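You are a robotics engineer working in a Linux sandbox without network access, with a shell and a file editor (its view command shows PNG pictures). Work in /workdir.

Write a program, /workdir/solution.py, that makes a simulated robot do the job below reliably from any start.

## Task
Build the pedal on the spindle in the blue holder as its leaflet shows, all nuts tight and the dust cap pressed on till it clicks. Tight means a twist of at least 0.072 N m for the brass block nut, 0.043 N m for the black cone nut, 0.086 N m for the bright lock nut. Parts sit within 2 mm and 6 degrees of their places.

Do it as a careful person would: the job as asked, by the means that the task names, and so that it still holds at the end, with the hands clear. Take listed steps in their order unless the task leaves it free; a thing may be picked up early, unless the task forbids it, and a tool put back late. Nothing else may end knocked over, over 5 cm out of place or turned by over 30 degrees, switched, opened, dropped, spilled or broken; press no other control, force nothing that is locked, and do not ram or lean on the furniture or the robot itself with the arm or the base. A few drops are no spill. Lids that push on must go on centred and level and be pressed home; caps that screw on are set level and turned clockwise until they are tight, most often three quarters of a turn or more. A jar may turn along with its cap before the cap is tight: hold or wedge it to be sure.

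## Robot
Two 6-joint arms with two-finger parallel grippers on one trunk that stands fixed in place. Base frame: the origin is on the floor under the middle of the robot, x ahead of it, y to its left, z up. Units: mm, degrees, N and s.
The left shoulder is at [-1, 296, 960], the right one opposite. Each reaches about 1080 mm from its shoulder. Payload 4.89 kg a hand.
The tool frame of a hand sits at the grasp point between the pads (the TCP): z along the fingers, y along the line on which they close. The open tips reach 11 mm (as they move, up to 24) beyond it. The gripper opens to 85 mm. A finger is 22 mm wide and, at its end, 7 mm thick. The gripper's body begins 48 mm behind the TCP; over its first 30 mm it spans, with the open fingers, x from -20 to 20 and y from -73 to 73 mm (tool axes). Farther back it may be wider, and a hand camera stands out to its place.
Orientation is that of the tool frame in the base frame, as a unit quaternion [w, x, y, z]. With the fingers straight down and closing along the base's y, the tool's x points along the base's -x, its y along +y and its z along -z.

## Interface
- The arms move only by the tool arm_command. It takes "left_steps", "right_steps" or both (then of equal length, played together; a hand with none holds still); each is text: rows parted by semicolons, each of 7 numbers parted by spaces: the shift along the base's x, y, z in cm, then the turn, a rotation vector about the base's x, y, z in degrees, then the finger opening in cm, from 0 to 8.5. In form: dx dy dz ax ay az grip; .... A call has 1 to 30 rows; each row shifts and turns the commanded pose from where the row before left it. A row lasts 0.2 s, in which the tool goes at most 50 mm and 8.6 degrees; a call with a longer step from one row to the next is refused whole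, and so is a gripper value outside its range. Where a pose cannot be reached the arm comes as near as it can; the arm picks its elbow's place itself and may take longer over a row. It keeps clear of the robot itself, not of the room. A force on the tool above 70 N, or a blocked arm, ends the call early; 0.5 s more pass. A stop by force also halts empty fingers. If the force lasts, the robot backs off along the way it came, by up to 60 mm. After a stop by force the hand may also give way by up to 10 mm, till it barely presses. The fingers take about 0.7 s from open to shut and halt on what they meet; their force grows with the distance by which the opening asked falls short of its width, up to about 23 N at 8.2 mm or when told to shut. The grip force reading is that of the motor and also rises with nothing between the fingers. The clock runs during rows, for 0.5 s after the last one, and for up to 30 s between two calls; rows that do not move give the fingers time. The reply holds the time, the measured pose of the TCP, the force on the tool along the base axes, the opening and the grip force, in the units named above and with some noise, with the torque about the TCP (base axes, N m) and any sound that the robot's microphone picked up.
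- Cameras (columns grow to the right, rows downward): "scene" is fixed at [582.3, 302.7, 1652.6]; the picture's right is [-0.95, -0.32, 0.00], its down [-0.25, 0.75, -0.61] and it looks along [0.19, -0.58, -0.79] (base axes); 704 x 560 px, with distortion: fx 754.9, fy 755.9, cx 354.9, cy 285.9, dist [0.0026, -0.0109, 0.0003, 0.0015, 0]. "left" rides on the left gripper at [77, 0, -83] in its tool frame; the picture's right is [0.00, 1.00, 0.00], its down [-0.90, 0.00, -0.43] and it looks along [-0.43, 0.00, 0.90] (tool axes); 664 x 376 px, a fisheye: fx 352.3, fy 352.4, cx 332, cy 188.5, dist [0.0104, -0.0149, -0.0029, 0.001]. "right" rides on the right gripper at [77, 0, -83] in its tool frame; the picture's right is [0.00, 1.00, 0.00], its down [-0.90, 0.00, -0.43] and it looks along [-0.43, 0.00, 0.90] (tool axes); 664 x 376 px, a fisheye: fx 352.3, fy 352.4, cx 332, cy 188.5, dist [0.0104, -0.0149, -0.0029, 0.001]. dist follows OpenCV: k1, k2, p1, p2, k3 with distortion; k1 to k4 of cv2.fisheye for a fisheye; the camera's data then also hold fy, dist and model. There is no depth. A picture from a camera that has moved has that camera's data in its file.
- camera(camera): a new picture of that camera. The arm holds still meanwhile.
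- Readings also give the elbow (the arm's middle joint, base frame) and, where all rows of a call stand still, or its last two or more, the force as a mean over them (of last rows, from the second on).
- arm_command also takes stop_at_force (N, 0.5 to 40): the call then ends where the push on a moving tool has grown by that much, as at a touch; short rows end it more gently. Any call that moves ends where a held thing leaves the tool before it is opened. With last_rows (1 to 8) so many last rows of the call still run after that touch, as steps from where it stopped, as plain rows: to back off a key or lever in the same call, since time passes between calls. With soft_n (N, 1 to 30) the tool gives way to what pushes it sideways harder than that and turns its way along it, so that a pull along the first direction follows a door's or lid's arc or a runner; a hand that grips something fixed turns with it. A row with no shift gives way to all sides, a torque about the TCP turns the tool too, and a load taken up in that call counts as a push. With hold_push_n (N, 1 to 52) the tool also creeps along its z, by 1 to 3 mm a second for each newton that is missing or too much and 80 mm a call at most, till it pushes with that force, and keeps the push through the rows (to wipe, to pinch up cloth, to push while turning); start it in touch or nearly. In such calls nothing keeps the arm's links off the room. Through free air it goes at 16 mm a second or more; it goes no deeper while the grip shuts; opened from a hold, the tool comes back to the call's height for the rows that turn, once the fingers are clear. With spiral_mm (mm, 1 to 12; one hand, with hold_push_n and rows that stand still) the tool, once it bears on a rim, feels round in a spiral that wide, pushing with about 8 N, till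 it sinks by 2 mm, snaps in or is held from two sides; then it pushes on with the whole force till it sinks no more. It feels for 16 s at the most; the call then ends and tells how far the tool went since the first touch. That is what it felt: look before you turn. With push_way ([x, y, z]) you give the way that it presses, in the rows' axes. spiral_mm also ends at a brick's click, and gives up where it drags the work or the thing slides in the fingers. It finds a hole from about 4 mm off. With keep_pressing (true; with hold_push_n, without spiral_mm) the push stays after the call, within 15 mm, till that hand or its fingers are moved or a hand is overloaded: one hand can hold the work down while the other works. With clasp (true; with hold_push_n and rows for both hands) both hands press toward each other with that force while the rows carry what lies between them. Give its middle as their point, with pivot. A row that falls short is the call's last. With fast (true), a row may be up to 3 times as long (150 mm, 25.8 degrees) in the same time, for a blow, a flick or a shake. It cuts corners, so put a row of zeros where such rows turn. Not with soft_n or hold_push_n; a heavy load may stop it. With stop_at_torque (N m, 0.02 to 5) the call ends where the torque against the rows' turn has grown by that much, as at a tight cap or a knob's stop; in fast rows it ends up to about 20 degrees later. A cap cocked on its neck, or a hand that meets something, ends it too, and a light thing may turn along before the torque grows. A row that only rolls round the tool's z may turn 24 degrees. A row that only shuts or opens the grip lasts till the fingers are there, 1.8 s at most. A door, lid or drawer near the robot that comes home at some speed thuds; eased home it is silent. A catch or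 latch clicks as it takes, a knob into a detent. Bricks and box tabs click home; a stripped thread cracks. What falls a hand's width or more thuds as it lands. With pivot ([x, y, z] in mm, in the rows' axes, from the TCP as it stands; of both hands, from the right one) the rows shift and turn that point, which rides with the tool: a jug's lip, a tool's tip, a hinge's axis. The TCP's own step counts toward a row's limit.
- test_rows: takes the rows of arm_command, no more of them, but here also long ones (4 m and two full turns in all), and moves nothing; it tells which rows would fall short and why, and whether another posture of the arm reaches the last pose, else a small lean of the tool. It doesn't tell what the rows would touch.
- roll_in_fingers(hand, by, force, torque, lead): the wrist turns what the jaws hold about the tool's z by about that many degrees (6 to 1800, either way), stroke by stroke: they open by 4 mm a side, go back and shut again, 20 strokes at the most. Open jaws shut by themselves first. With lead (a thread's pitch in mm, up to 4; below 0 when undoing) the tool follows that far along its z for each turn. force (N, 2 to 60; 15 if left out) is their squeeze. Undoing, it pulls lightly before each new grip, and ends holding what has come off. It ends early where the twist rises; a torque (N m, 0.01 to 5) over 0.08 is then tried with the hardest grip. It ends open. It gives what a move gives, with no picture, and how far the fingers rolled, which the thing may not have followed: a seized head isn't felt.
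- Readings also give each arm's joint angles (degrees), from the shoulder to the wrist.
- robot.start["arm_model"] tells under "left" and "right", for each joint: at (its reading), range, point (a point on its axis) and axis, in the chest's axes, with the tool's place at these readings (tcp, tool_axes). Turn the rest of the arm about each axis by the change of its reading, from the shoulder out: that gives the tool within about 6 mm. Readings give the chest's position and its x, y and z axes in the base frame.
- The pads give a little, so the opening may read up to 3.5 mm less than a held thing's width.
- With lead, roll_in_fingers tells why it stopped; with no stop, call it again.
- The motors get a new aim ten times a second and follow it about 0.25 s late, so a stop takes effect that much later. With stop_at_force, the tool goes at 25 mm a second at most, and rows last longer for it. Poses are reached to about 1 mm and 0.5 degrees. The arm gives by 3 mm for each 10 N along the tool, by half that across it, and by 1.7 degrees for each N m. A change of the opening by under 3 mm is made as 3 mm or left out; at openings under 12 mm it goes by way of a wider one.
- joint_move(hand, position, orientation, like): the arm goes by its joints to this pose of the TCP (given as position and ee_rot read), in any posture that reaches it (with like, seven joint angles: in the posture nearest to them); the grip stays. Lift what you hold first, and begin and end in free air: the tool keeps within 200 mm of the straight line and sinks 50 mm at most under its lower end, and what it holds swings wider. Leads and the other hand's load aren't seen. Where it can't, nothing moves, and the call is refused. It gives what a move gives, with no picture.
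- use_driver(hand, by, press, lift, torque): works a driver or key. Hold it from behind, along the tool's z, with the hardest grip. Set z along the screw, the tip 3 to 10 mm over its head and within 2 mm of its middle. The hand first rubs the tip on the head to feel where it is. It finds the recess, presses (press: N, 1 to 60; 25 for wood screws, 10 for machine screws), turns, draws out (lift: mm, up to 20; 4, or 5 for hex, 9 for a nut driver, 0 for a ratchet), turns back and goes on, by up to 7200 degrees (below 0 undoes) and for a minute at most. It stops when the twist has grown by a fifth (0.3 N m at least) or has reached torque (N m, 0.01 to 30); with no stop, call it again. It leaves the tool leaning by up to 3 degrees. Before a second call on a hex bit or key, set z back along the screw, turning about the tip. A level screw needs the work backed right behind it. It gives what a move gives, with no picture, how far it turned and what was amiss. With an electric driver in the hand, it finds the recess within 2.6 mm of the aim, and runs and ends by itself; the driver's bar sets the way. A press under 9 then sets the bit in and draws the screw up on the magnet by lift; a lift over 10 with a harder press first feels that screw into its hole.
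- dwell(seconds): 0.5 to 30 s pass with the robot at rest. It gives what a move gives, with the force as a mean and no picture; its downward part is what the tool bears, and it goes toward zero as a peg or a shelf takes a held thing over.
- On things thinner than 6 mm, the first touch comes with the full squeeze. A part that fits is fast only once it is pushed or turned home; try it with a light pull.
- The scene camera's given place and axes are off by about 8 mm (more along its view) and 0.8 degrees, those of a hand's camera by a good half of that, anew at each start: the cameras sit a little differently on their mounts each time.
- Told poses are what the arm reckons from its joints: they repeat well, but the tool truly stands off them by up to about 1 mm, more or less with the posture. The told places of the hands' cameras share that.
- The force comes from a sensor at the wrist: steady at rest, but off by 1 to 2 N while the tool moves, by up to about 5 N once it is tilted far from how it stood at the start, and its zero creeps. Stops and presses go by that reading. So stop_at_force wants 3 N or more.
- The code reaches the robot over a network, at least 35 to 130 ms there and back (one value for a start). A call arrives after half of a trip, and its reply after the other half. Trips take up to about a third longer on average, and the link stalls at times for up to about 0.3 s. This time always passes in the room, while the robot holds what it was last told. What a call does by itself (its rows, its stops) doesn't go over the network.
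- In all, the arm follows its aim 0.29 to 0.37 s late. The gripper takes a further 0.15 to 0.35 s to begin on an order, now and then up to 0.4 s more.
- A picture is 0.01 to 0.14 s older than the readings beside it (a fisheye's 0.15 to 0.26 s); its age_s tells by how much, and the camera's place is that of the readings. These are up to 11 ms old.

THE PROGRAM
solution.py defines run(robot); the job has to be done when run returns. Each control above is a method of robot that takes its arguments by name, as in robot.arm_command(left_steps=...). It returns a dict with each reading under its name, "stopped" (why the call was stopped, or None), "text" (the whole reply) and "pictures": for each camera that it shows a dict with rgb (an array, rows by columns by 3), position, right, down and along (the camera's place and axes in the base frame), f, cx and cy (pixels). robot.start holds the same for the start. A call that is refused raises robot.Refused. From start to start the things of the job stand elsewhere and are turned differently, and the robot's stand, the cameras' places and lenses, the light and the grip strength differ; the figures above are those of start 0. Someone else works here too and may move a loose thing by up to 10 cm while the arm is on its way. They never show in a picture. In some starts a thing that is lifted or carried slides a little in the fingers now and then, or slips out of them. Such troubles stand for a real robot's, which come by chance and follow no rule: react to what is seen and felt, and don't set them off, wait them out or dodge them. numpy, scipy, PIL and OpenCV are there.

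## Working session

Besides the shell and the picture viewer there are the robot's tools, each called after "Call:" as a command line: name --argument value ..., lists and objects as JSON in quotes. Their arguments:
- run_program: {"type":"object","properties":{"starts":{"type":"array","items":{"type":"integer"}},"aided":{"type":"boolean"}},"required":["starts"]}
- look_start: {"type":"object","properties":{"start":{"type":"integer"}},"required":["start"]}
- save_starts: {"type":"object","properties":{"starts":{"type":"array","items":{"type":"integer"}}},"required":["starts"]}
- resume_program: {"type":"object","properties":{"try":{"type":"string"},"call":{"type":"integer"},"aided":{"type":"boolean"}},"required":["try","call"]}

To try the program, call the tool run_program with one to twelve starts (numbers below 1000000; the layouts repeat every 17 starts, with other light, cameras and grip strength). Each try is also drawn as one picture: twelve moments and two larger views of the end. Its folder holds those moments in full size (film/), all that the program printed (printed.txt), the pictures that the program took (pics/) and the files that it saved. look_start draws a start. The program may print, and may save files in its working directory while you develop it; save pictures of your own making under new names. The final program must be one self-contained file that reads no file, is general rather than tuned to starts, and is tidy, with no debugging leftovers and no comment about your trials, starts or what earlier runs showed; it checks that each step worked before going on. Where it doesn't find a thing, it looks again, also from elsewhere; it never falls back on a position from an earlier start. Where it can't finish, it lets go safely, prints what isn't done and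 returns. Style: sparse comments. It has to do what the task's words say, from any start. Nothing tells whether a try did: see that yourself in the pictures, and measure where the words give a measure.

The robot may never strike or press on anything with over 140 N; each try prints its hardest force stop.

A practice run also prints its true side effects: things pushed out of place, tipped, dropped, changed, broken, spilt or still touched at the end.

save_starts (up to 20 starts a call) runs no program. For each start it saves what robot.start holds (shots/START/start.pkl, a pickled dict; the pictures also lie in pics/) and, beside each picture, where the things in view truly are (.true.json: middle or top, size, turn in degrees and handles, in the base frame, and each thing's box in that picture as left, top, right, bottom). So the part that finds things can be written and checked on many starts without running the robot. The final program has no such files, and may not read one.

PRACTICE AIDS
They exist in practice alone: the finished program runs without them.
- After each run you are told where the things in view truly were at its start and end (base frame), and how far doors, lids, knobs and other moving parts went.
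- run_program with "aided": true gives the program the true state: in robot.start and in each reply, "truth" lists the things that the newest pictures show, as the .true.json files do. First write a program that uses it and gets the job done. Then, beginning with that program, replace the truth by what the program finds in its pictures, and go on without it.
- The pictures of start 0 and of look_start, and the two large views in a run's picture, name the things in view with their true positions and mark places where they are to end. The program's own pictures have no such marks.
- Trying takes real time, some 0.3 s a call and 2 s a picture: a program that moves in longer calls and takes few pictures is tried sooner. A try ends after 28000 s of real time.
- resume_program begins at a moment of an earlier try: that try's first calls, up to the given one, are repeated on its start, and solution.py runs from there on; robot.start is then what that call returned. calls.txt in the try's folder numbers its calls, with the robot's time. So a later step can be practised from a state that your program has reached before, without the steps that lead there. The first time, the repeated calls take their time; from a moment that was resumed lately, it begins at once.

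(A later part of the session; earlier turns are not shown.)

```bash
mkdir -p /workdir/dev && cd /workdir/dev && cat > base.py <<'EOF'
import numpy as np
import cv2
from scipy.spatial.transform import Rotation as Rot

DOWN = np.diag([-1.0, 1.0, -1.0])


def rz(deg):
    return Rot.from_euler('z', deg, degrees=True).as_matrix()


def rv(vec):
    return Rot.from_rotvec(np.asarray(vec, float), degrees=True).as_matrix()


def log(R):
    return Rot.from_matrix(R).as_rotvec(degrees=True)


def unit(v):
    v = np.asarray(v, float)
    return v / np.linalg.norm(v)


def quat(q):
    return Rot.from_quat([q[1], q[2], q[3], q[0]]).as_matrix()


class Cam:
    def __init__(self, p):
        self.rgb = p.get('rgb')
        self.c = np.array(p['position'], float)
        R = np.array([p['right'], p['down'], p['along']], float).T
        u, _, vt = np.linalg.svd(R)
        self.R = u @ vt
        self.f = np.array([p['f'], p.get('fy', p['f'])])
        self.pp = np.array([p['cx'], p['cy']])
        self.k = np.array(p['dist'], float)
        self.fish = p['model'] == 'fisheye'

    def px(self, P):
        q = (np.asarray(P, float) - self.c) @ self.R
        k = self.k
        if self.fish:
            r = np.hypot(q[..., 0], q[..., 1]) + 1e-9
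            t = np.arctan2(r, q[..., 2])
            t2 = t * t
            d = t * (1 + t2 * (k[0] + t2 * (k[1] + t2 * (k[2] + t2 * k[3]))))
            return q[..., :2] * (d / r)[..., None] * self.f + self.pp
        a = q[..., :2] / q[..., 2:]
        r2 = (a * a).sum(-1, keepdims=True)
        return a * (1 + r2 * (k[0] + r2 * k[1])) * self.f + self.pp

    def ray(self, uv):
        a = (np.asarray(uv, float) - self.pp) / self.f
        d = np.linalg.norm(a, axis=-1) + 1e-12
        k = self.k
        t = d.copy()
        for _ in range(6):
            t2 = t * t
            t = d / (1 + t2 * (k[0] + t2 * (k[1] + (t2 * (k[2] + t2 * k[3]) if self.fish else 0))))
        if not self.fish:
            t = np.arctan(t)
        q = np.concatenate([a * (np.sin(t) / d)[..., None], np.cos(t)[..., None]], -1)
        return q @ self.R.T

    def on(self, uv, z):
        d = self.ray(uv)
        return self.c + d * ((z - self.c[2]) / d[..., 2])[..., None]


class Arm:
    def __init__(self, robot, side):
        self.robot, self.side = robot, side
        self.read(robot.start)
        self.grip = self.width

    def read(self, r):
        s = self.side
        self.last = r
        self.p = np.array(r[s + '_position'], float)
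        self.R = quat(r[s + '_ee_rot'])
        self.width = r[s + '_gripper_width']
        self.force = np.array(r[s + '_wrist_force'], float)
        self.joints = np.array(r[s + '_joint angles'], float)
        return r

    def send(self, rows, **kw):
        text = '; '.join(' '.join('%.4f' % v for v in (*(np.asarray(d) / 10), *a, min(8.5, g / 10))) for d, a, g in rows)
        self.grip = rows[-1][2]
        return self.read(self.robot.arm_command(**{self.side + '_steps': text}, **kw))

    def go(self, p=None, R=None, grip=None, step=40, **kw):
        p = self.p if p is None else np.asarray(p, float)
        R = self.R if R is None else R
        g = self.grip if grip is None else grip
        d, a = p - self.p, log(R @ self.R.T)
        n = int(max(1, np.ceil(np.linalg.norm(d) / step), np.ceil(np.linalg.norm(a) / 8)))
        rows = [(d / n, a / n, g)] * n
        for i in range(0, n, 30):
            r = self.send(rows[i:i + 30], **kw)
            if r['stopped']:
                break
        return r

    def look(self):
        r = self.robot.camera(camera=self.side)
        return Cam(r['pictures'][self.side])


CAM_P = np.array([77.0, 0, -83])
CAM_Z = unit([-0.43, 0, 0.903])


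def view_pose(target, dist, yaw=0, pitch=0):
    """Tool pose that puts target mid-picture; pitch tips the fingers away from the camera's side."""
    R = rz(yaw) @ rv([0, -pitch, 0]) @ DOWN
    return np.asarray(target, float) - R @ (CAM_P + dist * CAM_Z), R
EOF
python3 -c "
from base import *
import pickle
s=pickle.load(open('../shots/0/start.pkl','rb'))
c=Cam(s['pictures']['scene'])
for uv in [(145,408),(266,190),(320,358),(352,292),(640,240),(215,143),(410,409),(173,455),(240,348),(359,533)]:
    print(uv,c.on(uv,740).round())
print(c.on((332,312),770))
print(c.px([769,-149,792]))
"
cat > ex1.py <<'EOF'
def run(robot):
    a = Arm(robot, 'right')
    r = a.go([650, -300, 1050], DOWN)
    print(r['text'], list(r['pictures']))
    a.look()
    for y in (-200, -290, -380):
        for x, z in ((1075, 880), (1035, 800)):
            p, R = view_pose([x, y, z], 210, 0, 25)
            r = a.go(p, R)
            print(p, a.p, r['stopped'])
            a.look()
    a.go([750, -280, 1000], DOWN)
    for yaw in (0, 60, -60):
        p, R = view_pose([830, -275, 830], 210, yaw, 15)
        r = a.go(p, R)
        print(p, a.p, r['stopped'])
        a.look()
EOF
cat base.py ex1.py > ../solution.py
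```

```text
(145, 408) [1009.  -73.  740.]
(266, 190) [1014. -506.  740.]
(320, 358) [ 812. -223.  740.]
(352, 292) [ 807. -349.  740.]
(640, 240) [ 404. -595.  740.]
(215, 143) [1146. -585.  740.]
(410, 409) [ 669. -186.  740.]
(173, 455) [942. -23. 740.]
(240, 348) [ 927. -202.  740.]
(359, 533) [681.  -4. 740.]
[ 815.27635296 -284.18887778  770.        ]
[329.99561071 391.89799162]
```

Call:
run_program --starts '[0]'

```text
start 0: the program ran to its end; ended at 26 s after 21 calls; force stops 0; side effects: none; picture: runs/002_start0/film.png
truly, at the start (base frame, mm): dust seal middle [774.0, -515.0, 759.0], turned -77.0 degrees; ball cage middle [760.0, -451.0, 759.0], turned -77.0 degrees; ball cage middle [867.0, -360.0, 759.0], turned -77.0 degrees; pedal cup middle [836.0, -500.0, 762.0], turned -77.0 degrees; pedal cup middle [821.0, -437.0, 758.0], turned -77.0 degrees; pedal cage frame middle [932.0, -219.0, 790.0], turned -145.0 degrees; chrome barrel middle [769.0, -149.0, 792.0], turned -94.0 degrees; tread block middle [992.0, -8.0, 781.0], turned -93.0 degrees; tread block middle [989.0, -118.0, 762.0], turned -5.0 degrees; outer end plate middle [846.0, -57.0, 759.0], turned -94.0 degrees; spindle washer middle [896.0, -486.0, 758.0], turned -77.0 degrees; brass block nut middle [724.0, -18.0, 761.0], turned -94.0 degrees; brass block nut middle [719.0, -78.0, 761.0], turned -94.0 degrees; black cone nut middle [881.0, -423.0, 761.0], turned -77.0 degrees; bright lock nut middle [957.0, -462.0, 760.0], turned -77.0 degrees; black dust cap middle [717.0, -261.0, 752.0], turned -77.0 degrees
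truly, at the end (base frame, mm): dust seal middle [774.0, -515.0, 759.0], turned -77.0 degrees; ball cage middle [760.0, -451.0, 759.0], turned -77.0 degrees; ball cage middle [867.0, -360.0, 759.0], turned -77.0 degrees; pedal cup middle [836.0, -500.0, 762.0], turned -77.0 degrees; pedal cup middle [821.0, -437.0, 758.0], turned -77.0 degrees; pedal cage frame middle [932.0, -219.0, 790.0], turned -145.0 degrees; chrome barrel middle [769.0, -149.0, 792.0], turned -94.0 degrees; tread block middle [992.0, -8.0, 781.0], turned -93.0 degrees; tread block middle [989.0, -118.0, 762.0], turned -5.0 degrees; outer end plate middle [846.0, -57.0, 759.0], turned -94.0 degrees; spindle washer middle [896.0, -486.0, 758.0], turned -77.0 degrees; brass block nut middle [724.0, -18.0, 761.0], turned -94.0 degrees; brass block nut middle [719.0, -78.0, 761.0], turned -94.0 degrees; black cone nut middle [881.0, -423.0, 761.0], turned -77.0 degrees; bright lock nut middle [957.0, -462.0, 760.0], turned -77.0 degrees; black dust cap middle [717.0, -261.0, 752.0], turned -77.0 degrees
clock: 3.2
left_position: [468.9, 68.9, 1176.0]
left_ee_rot: [0.001, 0.0, 1.0, -0.001]
left_wrist_force: [0.0, 0.0, 0.1]
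left_moment: [0.01, -0.01, 0.0]
left_gripper_width: 85.2
left_grasp_force: 0.0
left_joint angles: [26.2, 4.2, 0.0, 80.8, 85.1, 90.0, 26.3]
left_elbow: [85.0, 399.9, 1383.9]
right_position: [649.5, -301.1, 1050.9]
right_ee_rot: [0.0, 0.0, 1.0, 0.0]
right_wrist_force: [0.1, -0.2, 0.2]
right_moment: [0.03, 0.03, -0.01]
right_gripper_width: 85.2
right_grasp_force: 0.1
right_joint angles: [-1.5, 13.9, 0.0, 87.8, 101.7, 90.0, -1.5]
right_elbow: [162.1, -416.0, 1372.9]
right joints allow a turn about the tool's z of: [170.0, -170.0]
chest position: [-0.1, -0.2, 960.0]
chest axes: [[1.0, 0.0, 0.0], [0.0, 1.0, 0.0], [0.0, 0.0, 1.0]] []
[1017.9073414  -200.          970.99812448] [1018.1 -199.4  970.2] None
[ 977.9073414  -200.          890.99812448] [ 977.6 -199.9  891.4] None
[1017.9073414  -290.          970.99812448] [1018.  -289.7  970.9] None
[ 977.9073414  -290.          890.99812448] [ 977.6 -289.7  891.7] None
[1017.9073414  -380.          970.99812448] [1018.5 -380.2  970.2] None
[ 977.9073414  -380.          890.99812448] [ 978.  -380.   891.7] None
[ 789.57636566 -275.          929.52969462] [ 788.7 -274.8  930.3] None
[ 809.78818283 -310.00789425  929.52969462] [ 810.  -309.9  929.4] None
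[ 809.78818283 -239.99210575  929.52969462] [ 810.2 -239.3  929.2] None
```

```bash
cd /workdir; ls runs/002_start0 runs/002_start0/pics; cat runs/002_start0/calls.txt | cut -c1-200 | head; cat > dev/mont.py <<'EOF'
import sys, cv2, numpy as np
def mont(ims, cols, out, scale=1.0, rot=False):
    ims=[cv2.imread(i) if isinstance(i,str) else i for i in ims]
    if rot: ims=[i[::-1,::-1] for i in ims]
    if scale!=1: ims=[cv2.resize(i,None,fx=scale,fy=scale,interpolation=cv2.INTER_CUBIC if scale>1 else cv2.INTER_AREA) for i in ims]
    h=max(i.shape[0] for i in ims); w=max(i.shape[1] for i in ims)
    rows=-(-len(ims)//cols)
    M=np.zeros((rows*h,cols*w,3),np.uint8)
    for k,i in enumerate(ims):
        if i.ndim==2: i=np.dstack([i]*3)
        M[k//cols*h:k//cols*h+i.shape[0],k%cols*w:k%cols*w+i.shape[1]]=i
    cv2.imwrite(out,M)
if __name__=='__main__':
    mont(sys.argv[5:],int(sys.argv[2]),sys.argv[1],float(sys.argv[3]),sys.argv[4]=='r')
EOF
F=($(ls runs/002_start0/pics/*right.png)); echo ${F[@]}; python3 dev/mont.py pics/m.png 3 1 r ${F[@]:1}
```

```text
runs/002_start0:
calls.txt
film
film.png
pics
printed.txt
solution.py

runs/002_start0/pics:
000_left.json
000_left.png
000_right.json
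000_right.png
000_scene.json
000_scene.png
002_right.json
002_right.png
005_right.json
005_right.png
007_right.json
007_right.png
009_right.json
009_right.png
012_right.json
012_right.png
014_right.json
014_right.png
016_right.json
016_right.png
020_right.json
020_right.png
022_right.json
022_right.png
025_right.json
025_right.png
1 3.2 s arm_command
2 3.3 s camera
3 6.9 s arm_command
4 7.0 s camera
5 9.3 s arm_command
6 9.4 s camera
7 11.0 s arm_command
8 11.1 s camera
9 12.5 s arm_command
10 12.6 s camera
runs/002_start0/pics/000_right.png runs/002_start0/pics/002_right.png runs/002_start0/pics/005_right.png runs/002_start0/pics/007_right.png runs/002_start0/pics/009_right.png runs/002_start0/pics/012_right.png runs/002_start0/pics/014_right.png runs/002_start0/pics/016_right.png runs/002_start0/pics/020_right.png runs/002_start0/pics/022_right.png runs/002_start0/pics/025_right.png
```

View /workdir/pics/m.png

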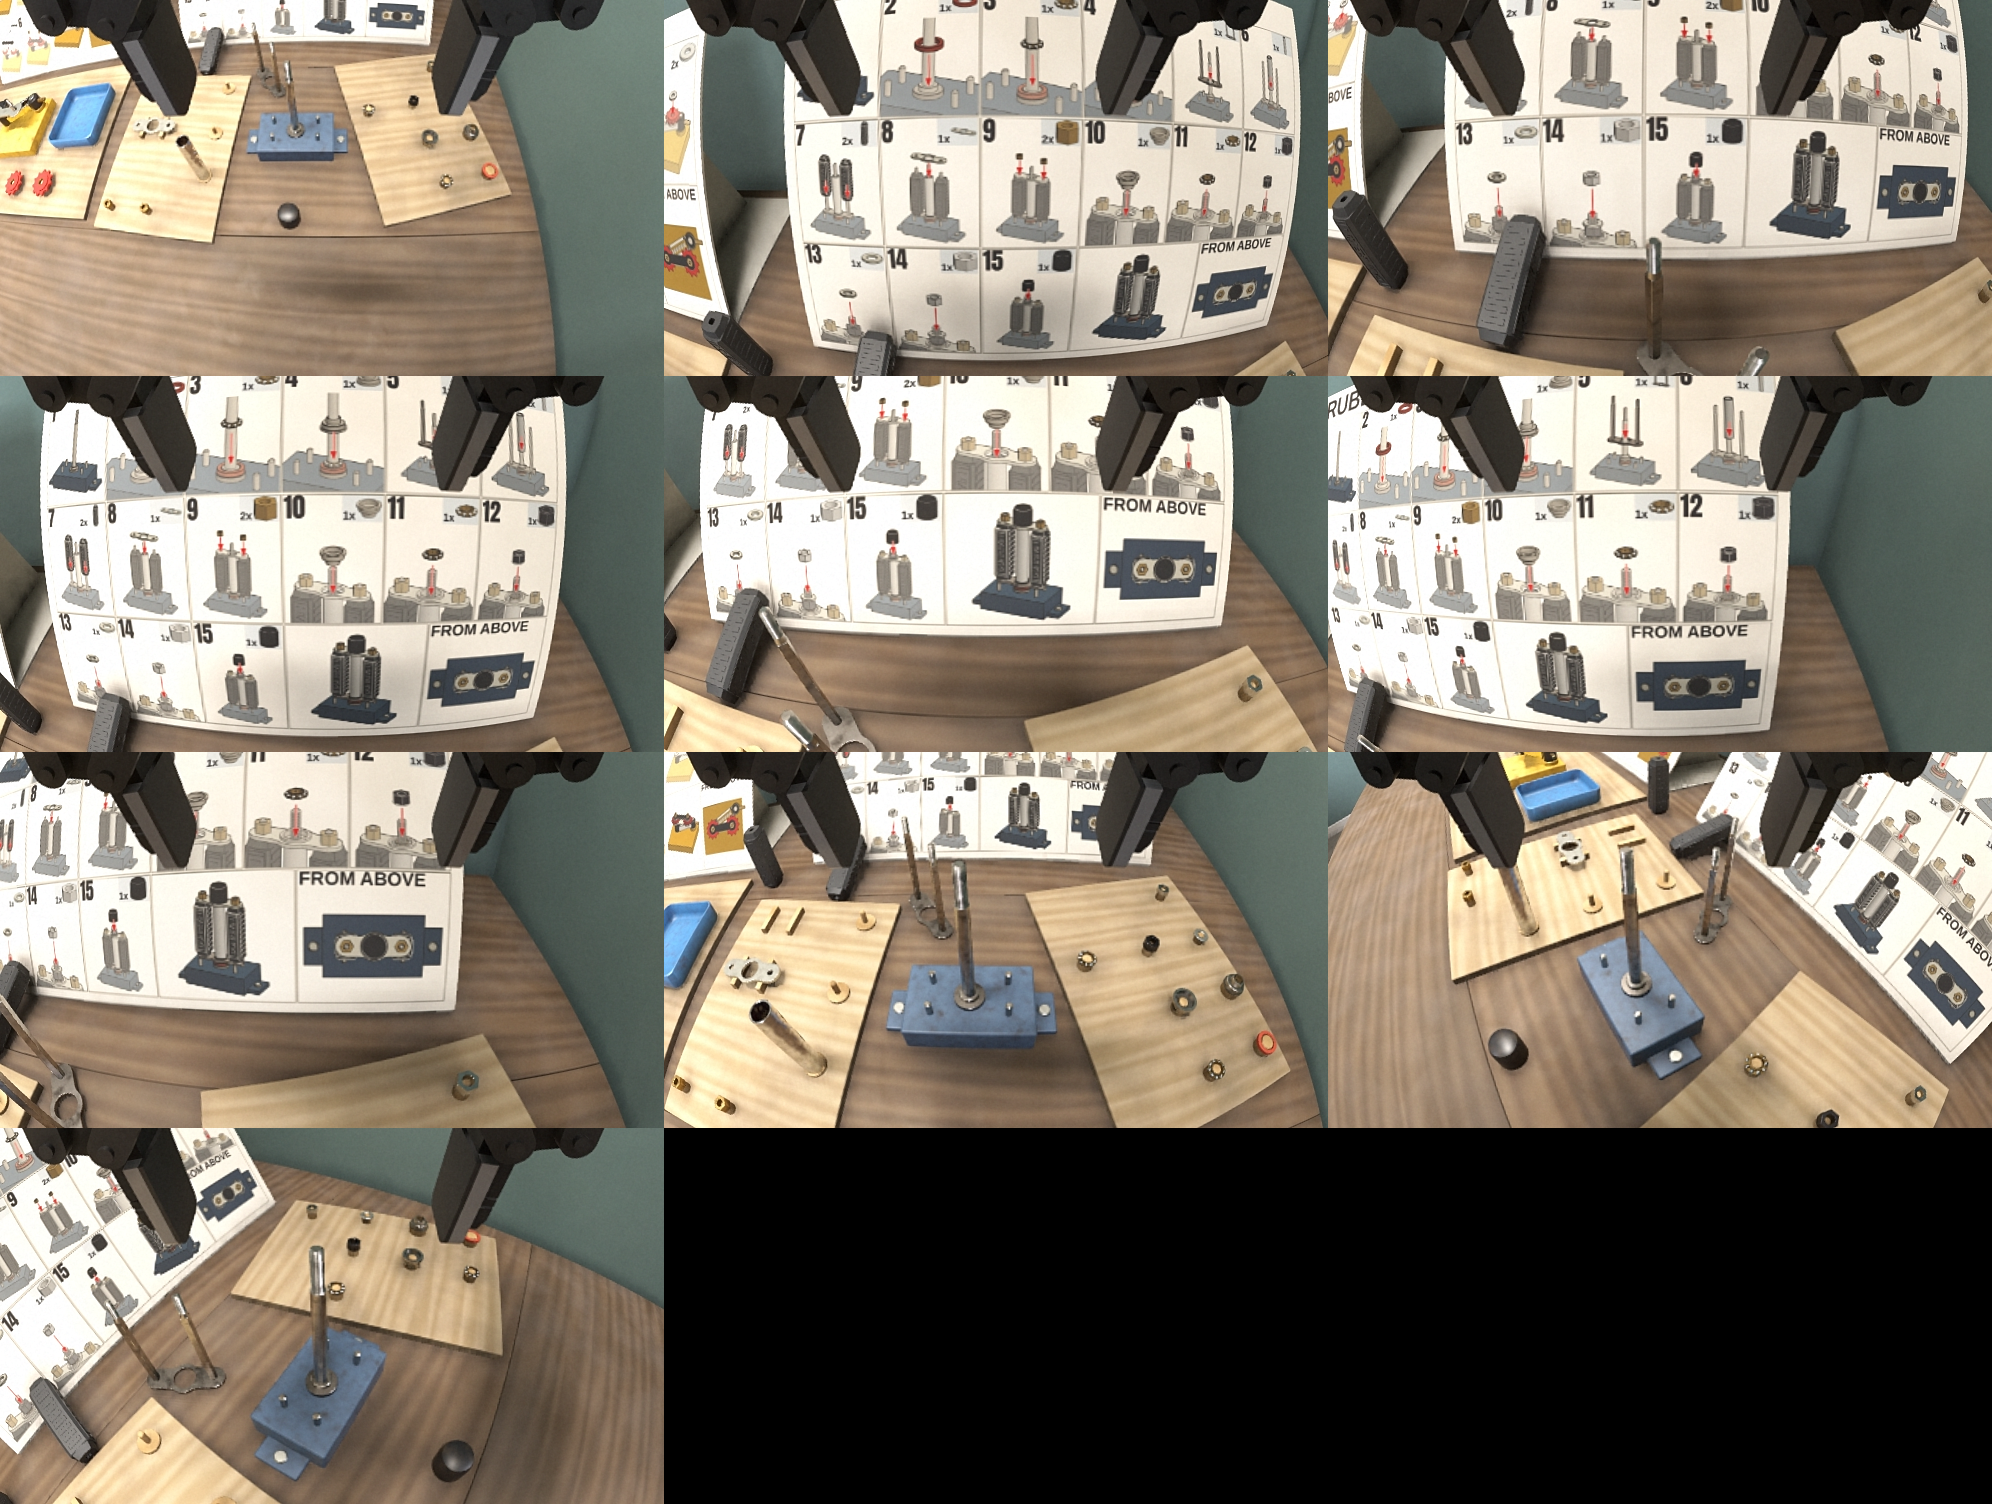

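```bash
cd /workdir; python3 -c "
import cv2,sys
sys.path.insert(0,'dev')
from mont import mont
L=lambda n:cv2.imread(f'runs/002_start0/pics/{n}_right.png')[::-1,::-1]
z=lambda i,x,y,w,h,s:cv2.resize(i[y:y+h,x:x+w],None,fx=s,fy=s,interpolation=cv2.INTER_CUBIC)
mont([z(L('005'),190,0,260,240,3),z(L('009'),190,0,260,240,3),z(L('014'),170,0,260,240,3),z(L('016'),170,0,280,240,3)],2,'pics/m.png')
"
```

```text
(no output)
```

View /workdir/pics/m.png

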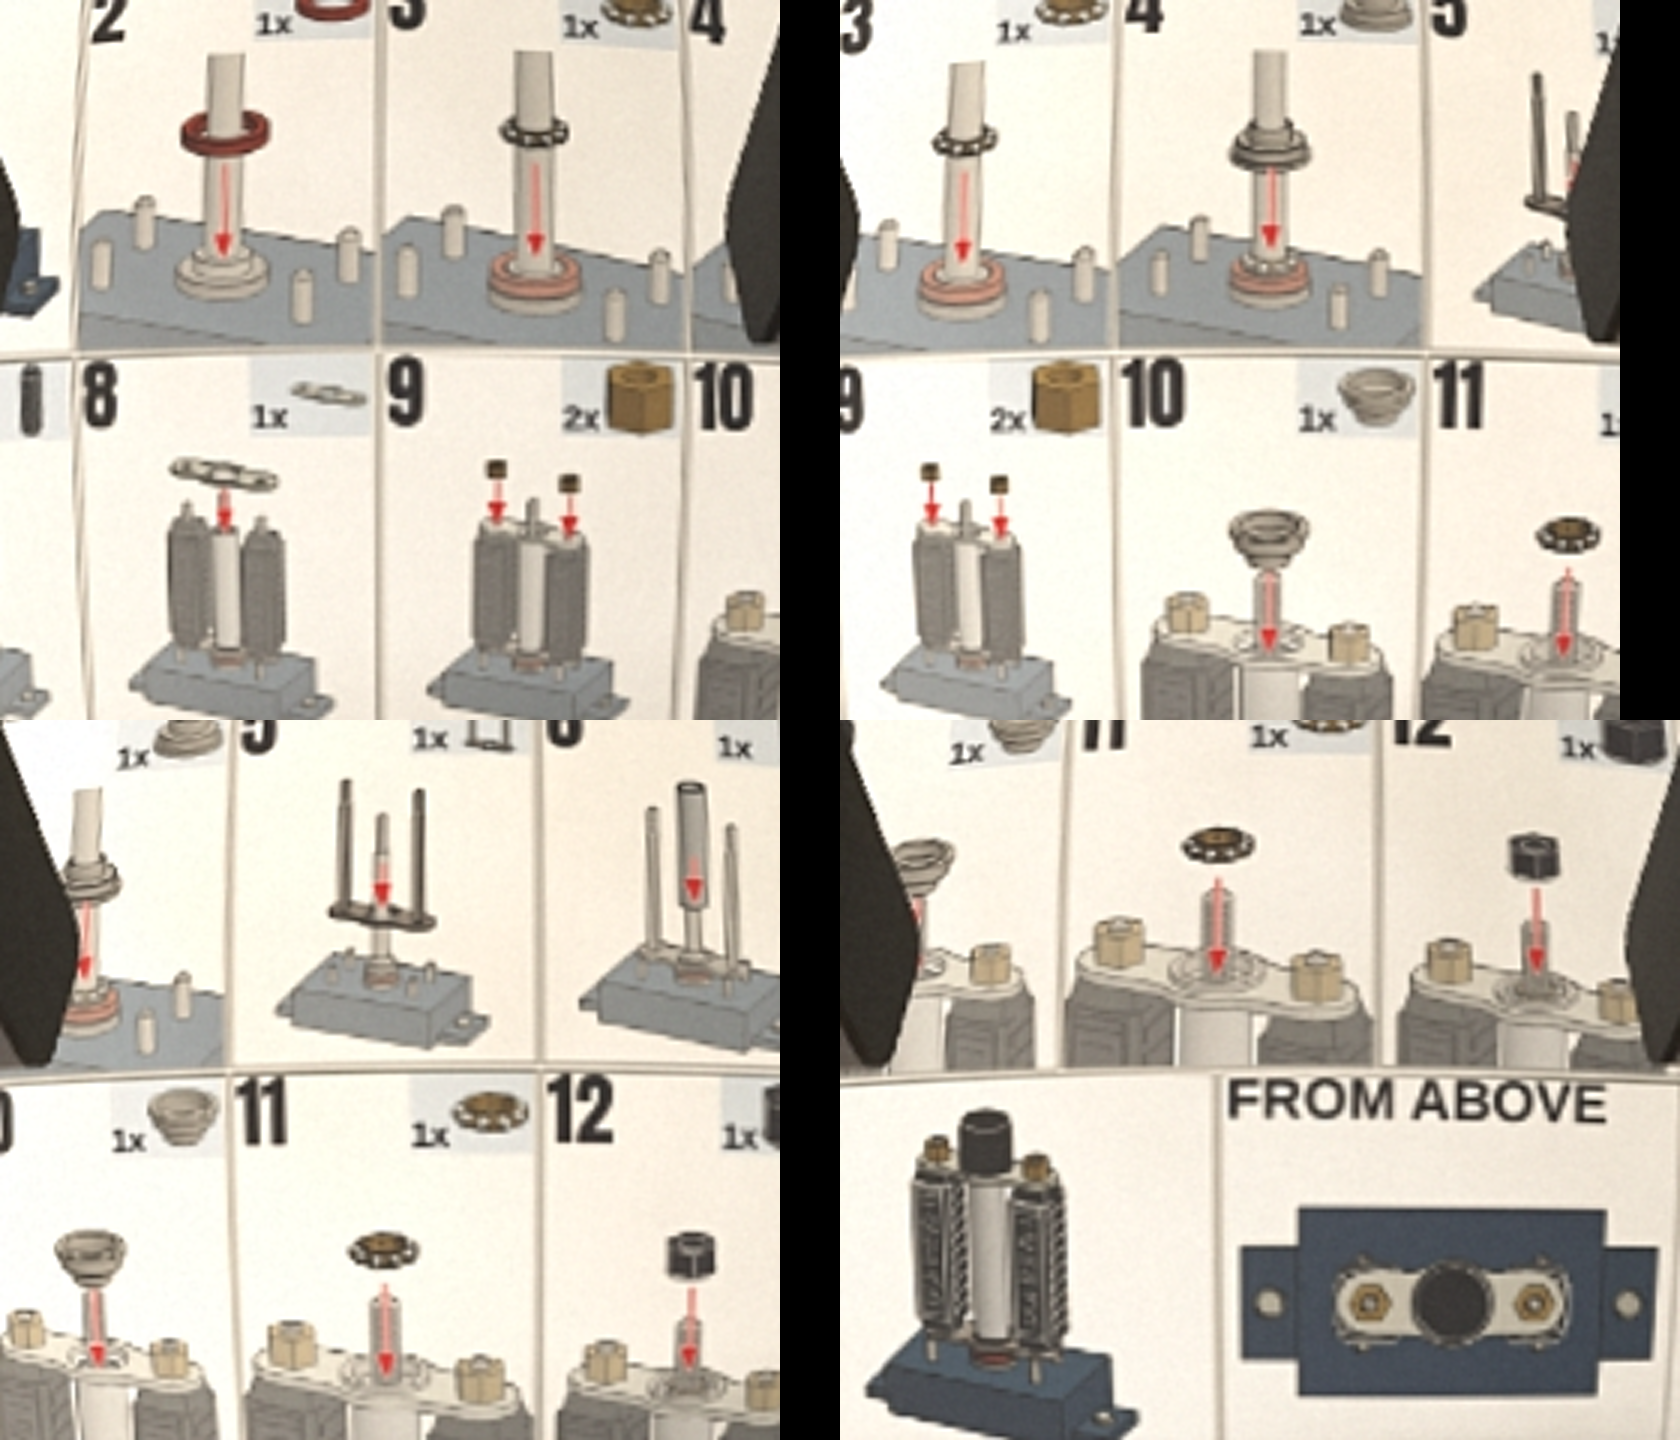

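```bash
cd /workdir/dev; cat > ex2.py <<'EOF'
def run(robot):
    a = Arm(robot, 'right')
    a.go([650, -300, 1000], DOWN)
    def shot(t, d, yaw, pitch):
        p, R = view_pose(t, d, yaw, pitch)
        a.go([p[0], p[1], max(p[2], a.p[2])], R)
        r = a.go(p, R)
        c = a.look()
        print(t, np.round(a.p - p, 1), r['stopped'])
    def up():
        a.go([a.p[0], a.p[1], 930])
    for t in ([774,-515,759],[760,-451,759],[821,-437,758],[836,-500,762],[896,-486,758],[881,-423,761],[957,-462,760]):
        for pitch, d in ((-20, 140), (20, 135)):
            shot(t, d, 0, pitch)
    up()
    for t in ([724,-18,761],[846,-57,759]):
        for pitch, d in ((-20, 140), (20, 135)):
            shot(t, d, 0, pitch)
    up()
    shot([769,-149,832], 130, 0, -20)
    up()
    shot([815,-284,880], 130, 0, -20)
    shot([815,-284,860], 135, 0, 35)
    shot([815,-284,790], 150, 0, 35)
    up()
    shot([717,-261,755], 150, 0, 25)
    up()
    shot([932,-219,840], 140, 0, -20)
    up()
    shot([992,-8,822], 130, 0, -20)
    shot([992,-8,790], 160, 0, 25)
    up()
    shot([932,-219,800], 165, -55, 30)
    up()
EOF
cat base.py ex2.py > ../solution.py
```

```text
(no output)
```

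Call:
run_program --starts '[0]'

```text
start 0: the program ran to its end; ended at 91 s after 90 calls; force stops 0; side effects: none; picture: runs/003_start0/film.png
truly, at the start (base frame, mm): dust seal middle [774.0, -515.0, 759.0], turned -77.0 degrees; ball cage middle [760.0, -451.0, 759.0], turned -77.0 degrees; ball cage middle [867.0, -360.0, 759.0], turned -77.0 degrees; pedal cup middle [836.0, -500.0, 762.0], turned -77.0 degrees; pedal cup middle [821.0, -437.0, 758.0], turned -77.0 degrees; pedal cage frame middle [932.0, -219.0, 790.0], turned -145.0 degrees; chrome barrel middle [769.0, -149.0, 792.0], turned -94.0 degrees; tread block middle [992.0, -8.0, 781.0], turned -93.0 degrees; tread block middle [989.0, -118.0, 762.0], turned -5.0 degrees; outer end plate middle [846.0, -57.0, 759.0], turned -94.0 degrees; spindle washer middle [896.0, -486.0, 758.0], turned -77.0 degrees; brass block nut middle [724.0, -18.0, 761.0], turned -94.0 degrees; brass block nut middle [719.0, -78.0, 761.0], turned -94.0 degrees; black cone nut middle [881.0, -423.0, 761.0], turned -77.0 degrees; bright lock nut middle [957.0, -462.0, 760.0], turned -77.0 degrees; black dust cap middle [717.0, -261.0, 752.0], turned -77.0 degrees
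truly, at the end (base frame, mm): dust seal middle [774.0, -515.0, 759.0], turned -77.0 degrees; ball cage middle [760.0, -451.0, 759.0], turned -77.0 degrees; ball cage middle [867.0, -360.0, 759.0], turned -77.0 degrees; pedal cup middle [836.0, -500.0, 762.0], turned -77.0 degrees; pedal cup middle [821.0, -437.0, 758.0], turned -77.0 degrees; pedal cage frame middle [932.0, -219.0, 790.0], turned -145.0 degrees; chrome barrel middle [769.0, -149.0, 792.0], turned -94.0 degrees; tread block middle [992.0, -8.0, 781.0], turned -93.0 degrees; tread block middle [989.0, -118.0, 762.0], turned -5.0 degrees; outer end plate middle [846.0, -57.0, 759.0], turned -94.0 degrees; spindle washer middle [896.0, -486.0, 758.0], turned -77.0 degrees; brass block nut middle [724.0, -18.0, 761.0], turned -94.0 degrees; brass block nut middle [719.0, -78.0, 761.0], turned -94.0 degrees; black cone nut middle [881.0, -423.0, 761.0], turned -77.0 degrees; bright lock nut middle [957.0, -462.0, 760.0], turned -77.0 degrees; black dust cap middle [717.0, -261.0, 752.0], turned -77.0 degrees
[774, -515, 759] [-53.   90.3 199.3] stopped in row 2 (right hand): the arm was blocked (forearm on something outside); the commanded pose is now the measured one
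[774, -515, 759] [-15.2  77.  153.3] stopped in row 3 (right hand): the arm was blocked; the commanded pose is now the measured one
[760, -451, 759] [-24.1  13.4 153.8] stopped in row 2 (right hand): the arm was blocked (forearm on something outside); the commanded pose is now the measured one
[760, -451, 759] [  2.   13.2 126.9] stopped in row 3 (right hand): the arm was blocked (forearm on something outside); the commanded pose is now the measured one
[821, -437, 758] [-53.1  13.2  94. ] stopped in row 3 (right hand): the arm was blocked; the commanded pose is now the measured one
[821, -437, 758] [-0.  12.8 21.3] stopped in row 3 (right hand): the arm was blocked; the commanded pose is now the measured one
[836, -500, 762] [-33.7  64.4  22.3] stopped in row 2 (right hand): the arm was blocked (forearm on something outside); the commanded pose is now the measured one
[836, -500, 762] [-2.7 64.7 14.7] stopped in row 2 (right hand): the arm was blocked (forearm on something outside); the commanded pose is now the measured one
[896, -486, 758] [-82.2  50.5  25.5] stopped in row 2 (right hand): the arm was blocked; the commanded pose is now the measured one
[896, -486, 758] [-43.3  50.7  19. ] stopped in row 2 (right hand): the arm was blocked (forearm on something outside); the commanded pose is now the measured one
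[881, -423, 761] [-6.  -1.5  2. ] None
[881, -423, 761] [ 0.7  0.3 -0.1] None
[957, -462, 760] [-61.8  29.8   8.2] stopped in row 2 (right hand): the arm was blocked; the commanded pose is now the measured one
[957, -462, 760] [-17.3  31.6   2.5] stopped in row 2 (right hand): the arm was blocked (forearm on something outside); the commanded pose is now the measured one
[724, -18, 761] [0.2 0.6 0.4] None
[724, -18, 761] [ 0.1  0.5 -0.3] None
[846, -57, 759] [-28.2   6.5   8.4] None
[846, -57, 759] [0.4 0.6 0.6] None
[769, -149, 832] [ 0.1  0.  -0.1] None
[815, -284, 880] [-0.7 -0.4  0.6] None
[815, -284, 860] [ 0.3  0.9 -0.3] None
[815, -284, 790] [-0.7 -0.3 -0.4] None
[717, -261, 755] [ 0.1 -0.2  0.4] None
[932, -219, 840] [-64.3 -10.4  53.2] None
[992, -8, 822] [-125.4 -218.3   80.9] None
[992, -8, 790] [ 0.5 -0.5  0.9] None
[932, -219, 800] [ 0.1 -0.3 -0.5] None
```

```bash
cd /workdir; R=$(ls -d runs/* | tail -1); python3 -c "
import cv2,sys,glob
sys.path.insert(0,'dev')
from mont import mont
F=sorted(glob.glob('$R/pics/*right.png'))[1:]
print([f[-13:-10] for f in F])
z=lambda f:cv2.resize(cv2.imread(f)[188-48:188+48,332-48:332+48][::-1,::-1],None,fx=4,fy=4,interpolation=cv2.INTER_CUBIC)
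mont([z(f) for f in F[:16]],4,'pics/m.png')
mont([cv2.imread(f)[:,150:514] for f in F[16:]],4,'pics/m2.png',1.35,True)
"
```

```text
['005', '008', '012', '015', '019', '022', '026', '029', '033', '036', '040', '043', '047', '050', '055', '058', '062', '065', '070', '075', '078', '082', '087', '091', '096', '100', '104']
```

View /workdir/pics/m.png

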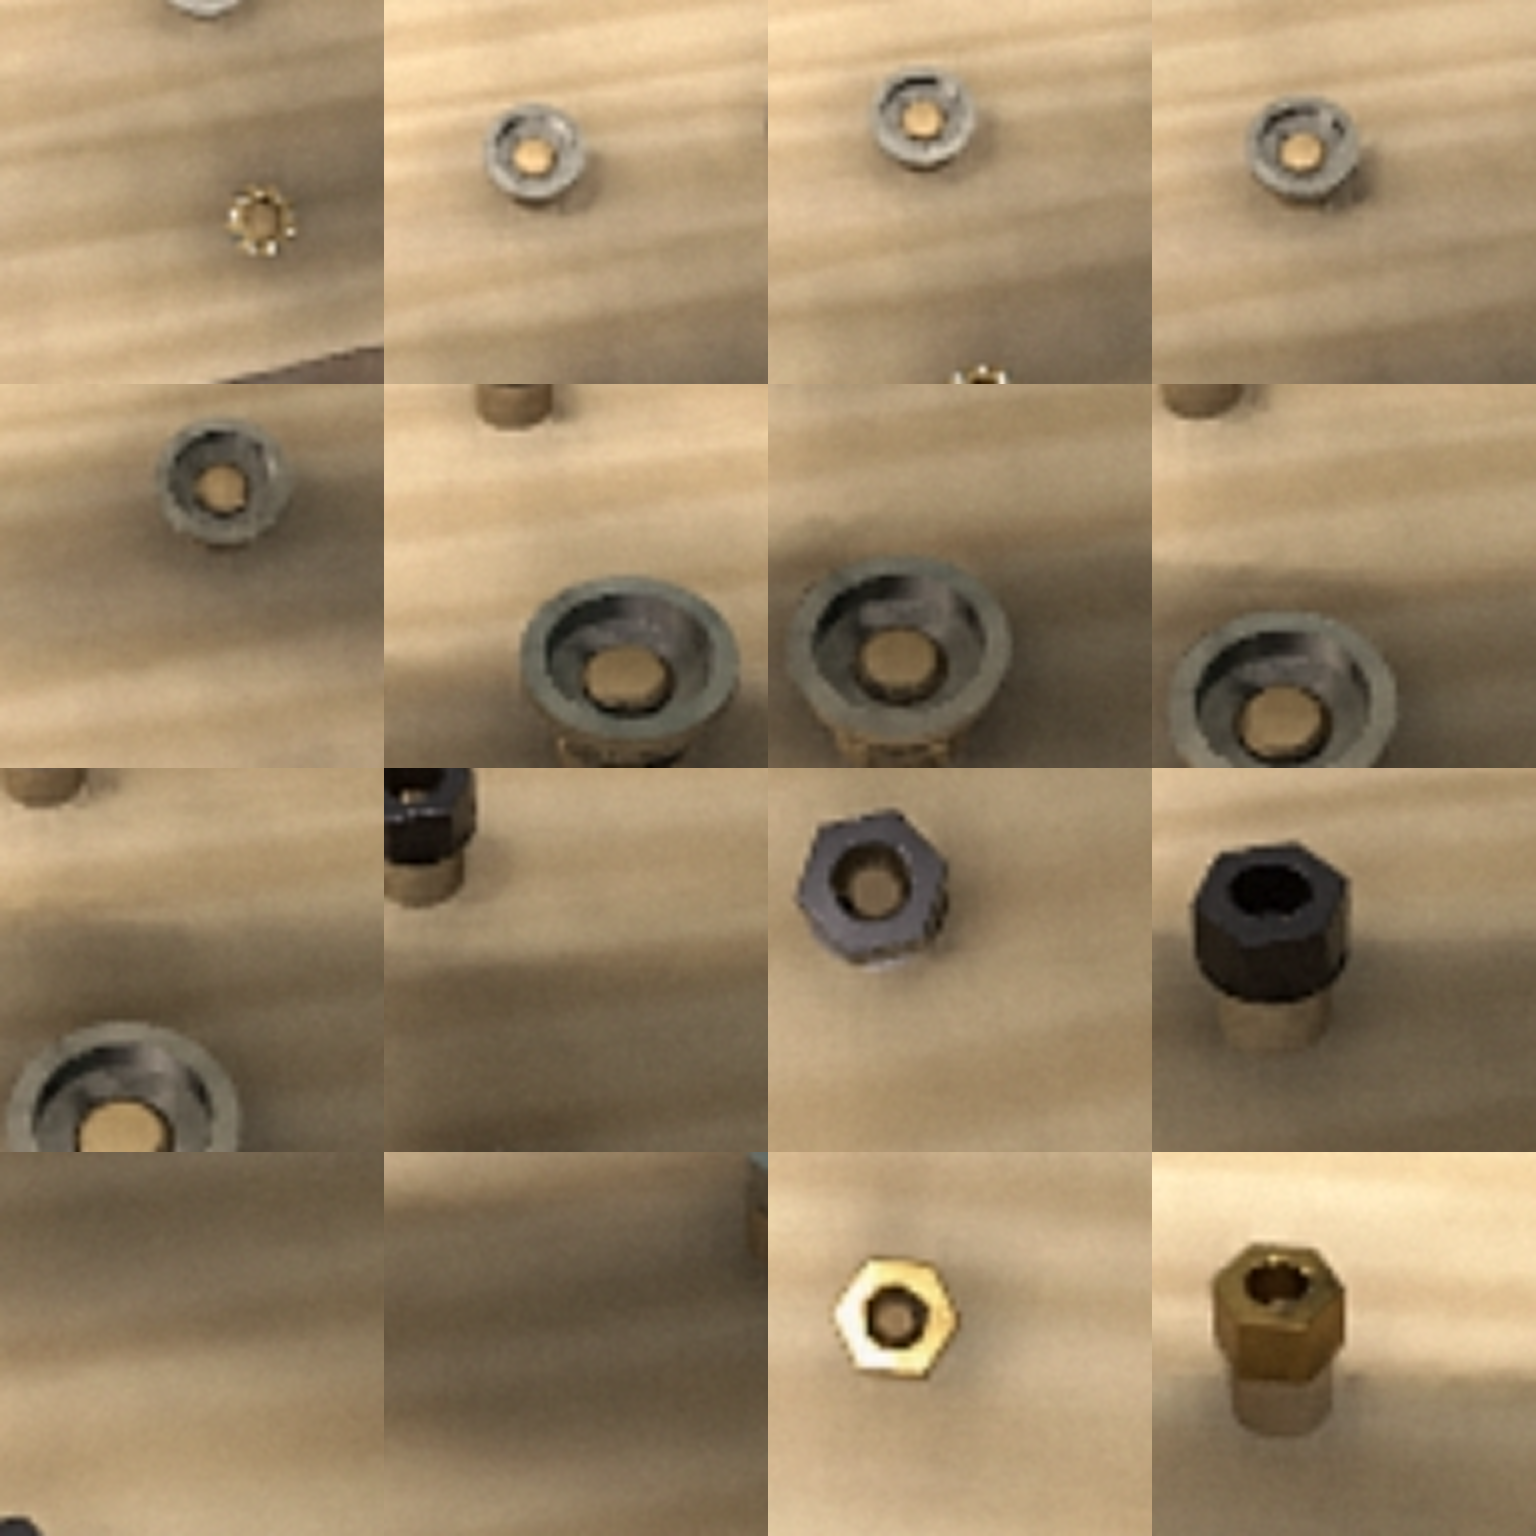

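View /workdir/pics/m2.png

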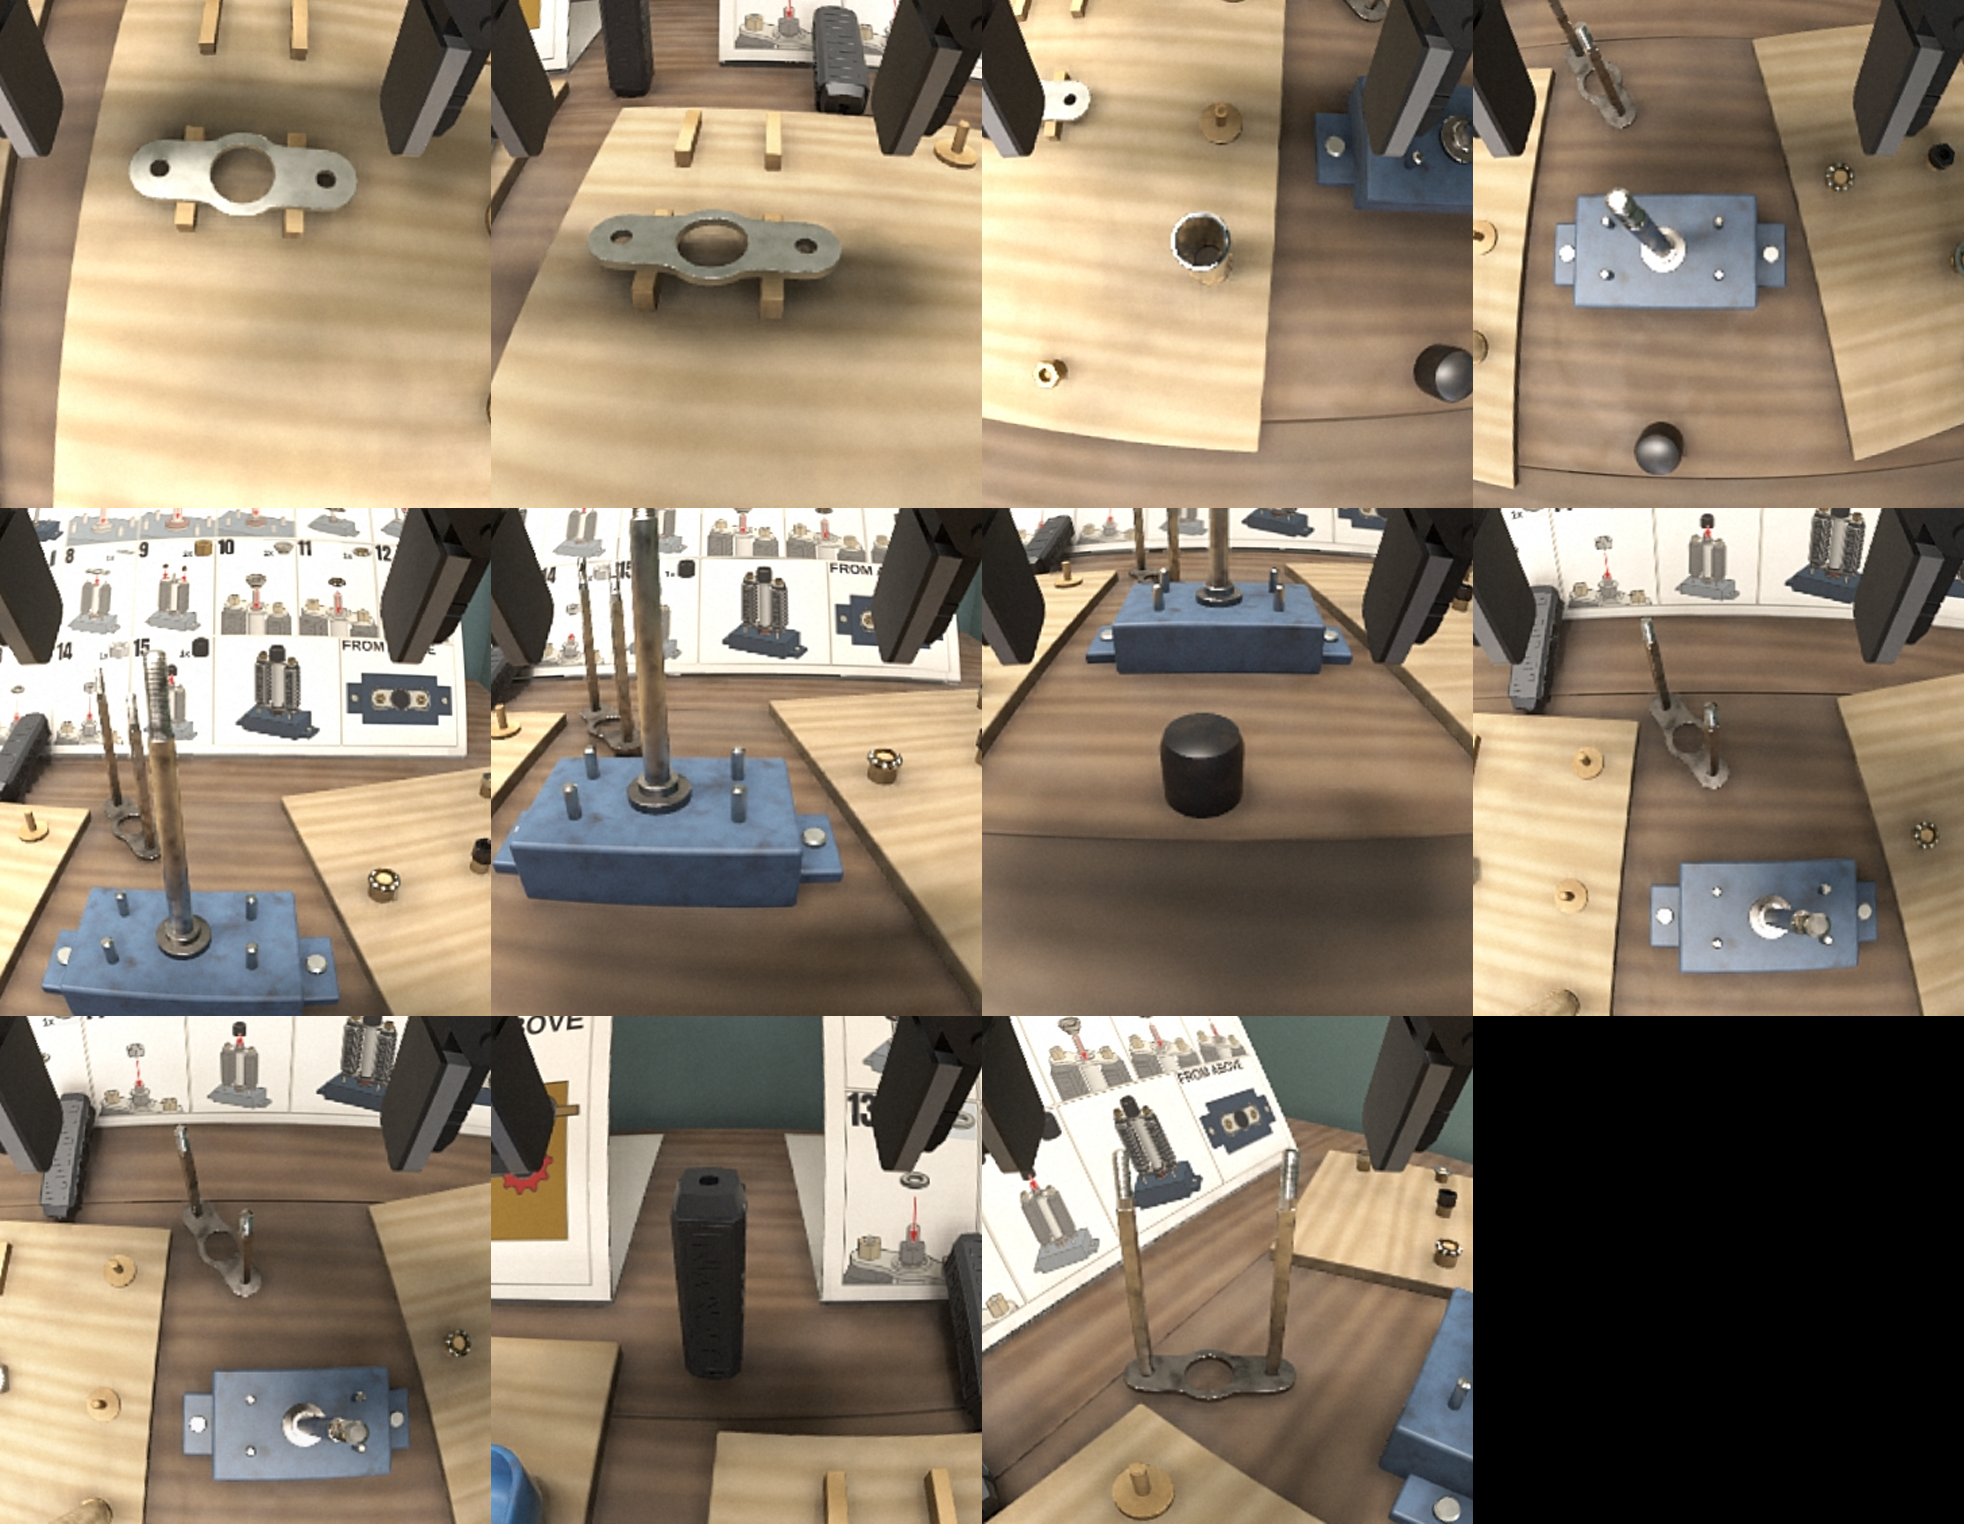

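```bash
cd /workdir/dev; cat > ex3.py <<'EOF'
import pickle
def run(robot):
    a = Arm(robot, 'right')
    l = Arm(robot, 'left')
    def show(tag, r):
        print(tag, r['clock'], r['right_position'], np.round(log(a.R @ DOWN.T), 2), r['right_wrist_force'], r['right_gripper_width'], r['right_grasp_force'])
    show('go', a.go([600, -200, 1000], DOWN))
    z = np.zeros(3)
    show('still', a.send([(z, z, 85)]))
    show('still', a.send([(z, z, 85)] * 3))
    for d in ([0.3, 0, 0], [0.3, 0, 0], [-0.3, 0, 0], [-0.3, 0, 0], [0, 0.3, 0], [0, 0.3, 0], [0, -0.3, 0], [0, -0.3, 0], [0, 0, -0.5], [0, 0, -0.5], [0, 0, 1], [10, 0, 0], [-10, 0, 0], [0, 10, 0], [0, -10, 0], [0, 0, 10], [0, 0, -10]):
        show(str(d), a.send([(d, z, 85)]))
    R = rz(-90) @ rv([0, -64.5, 0]) @ DOWN
    l.go([600, 30, 1030], R)
    print(l.p)
    poses = []
    for yaw, g in ((0, 85), (90, 85), (90, 30), (90, 0), (45, 0), (-90, 30)):
        a.go([600, -200, 1000], rz(yaw) @ DOWN, g)
        r = a.send([(z, z, g)] * 3)
        show('yaw', r)
        l.look()
        poses.append((a.p, a.R, a.width))
    pickle.dump(poses, open('poses.pkl', 'wb'))
    l.go([450, 300, 1150], DOWN)
    a.go([900, -290, 1000], rv([0, -35, 0]) @ DOWN, 85)
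    for g in (85, 60, 40, 20, 10, 0):
        r = a.send([(z, z, g)])
        show('grip', r)
        a.look()
    print(r['text'])
    print(robot.test_rows(right_steps='30 0 0 0 0 0 8'))
EOF
cat base.py ex3.py > ../solution.py
```

```text
(no output)
```

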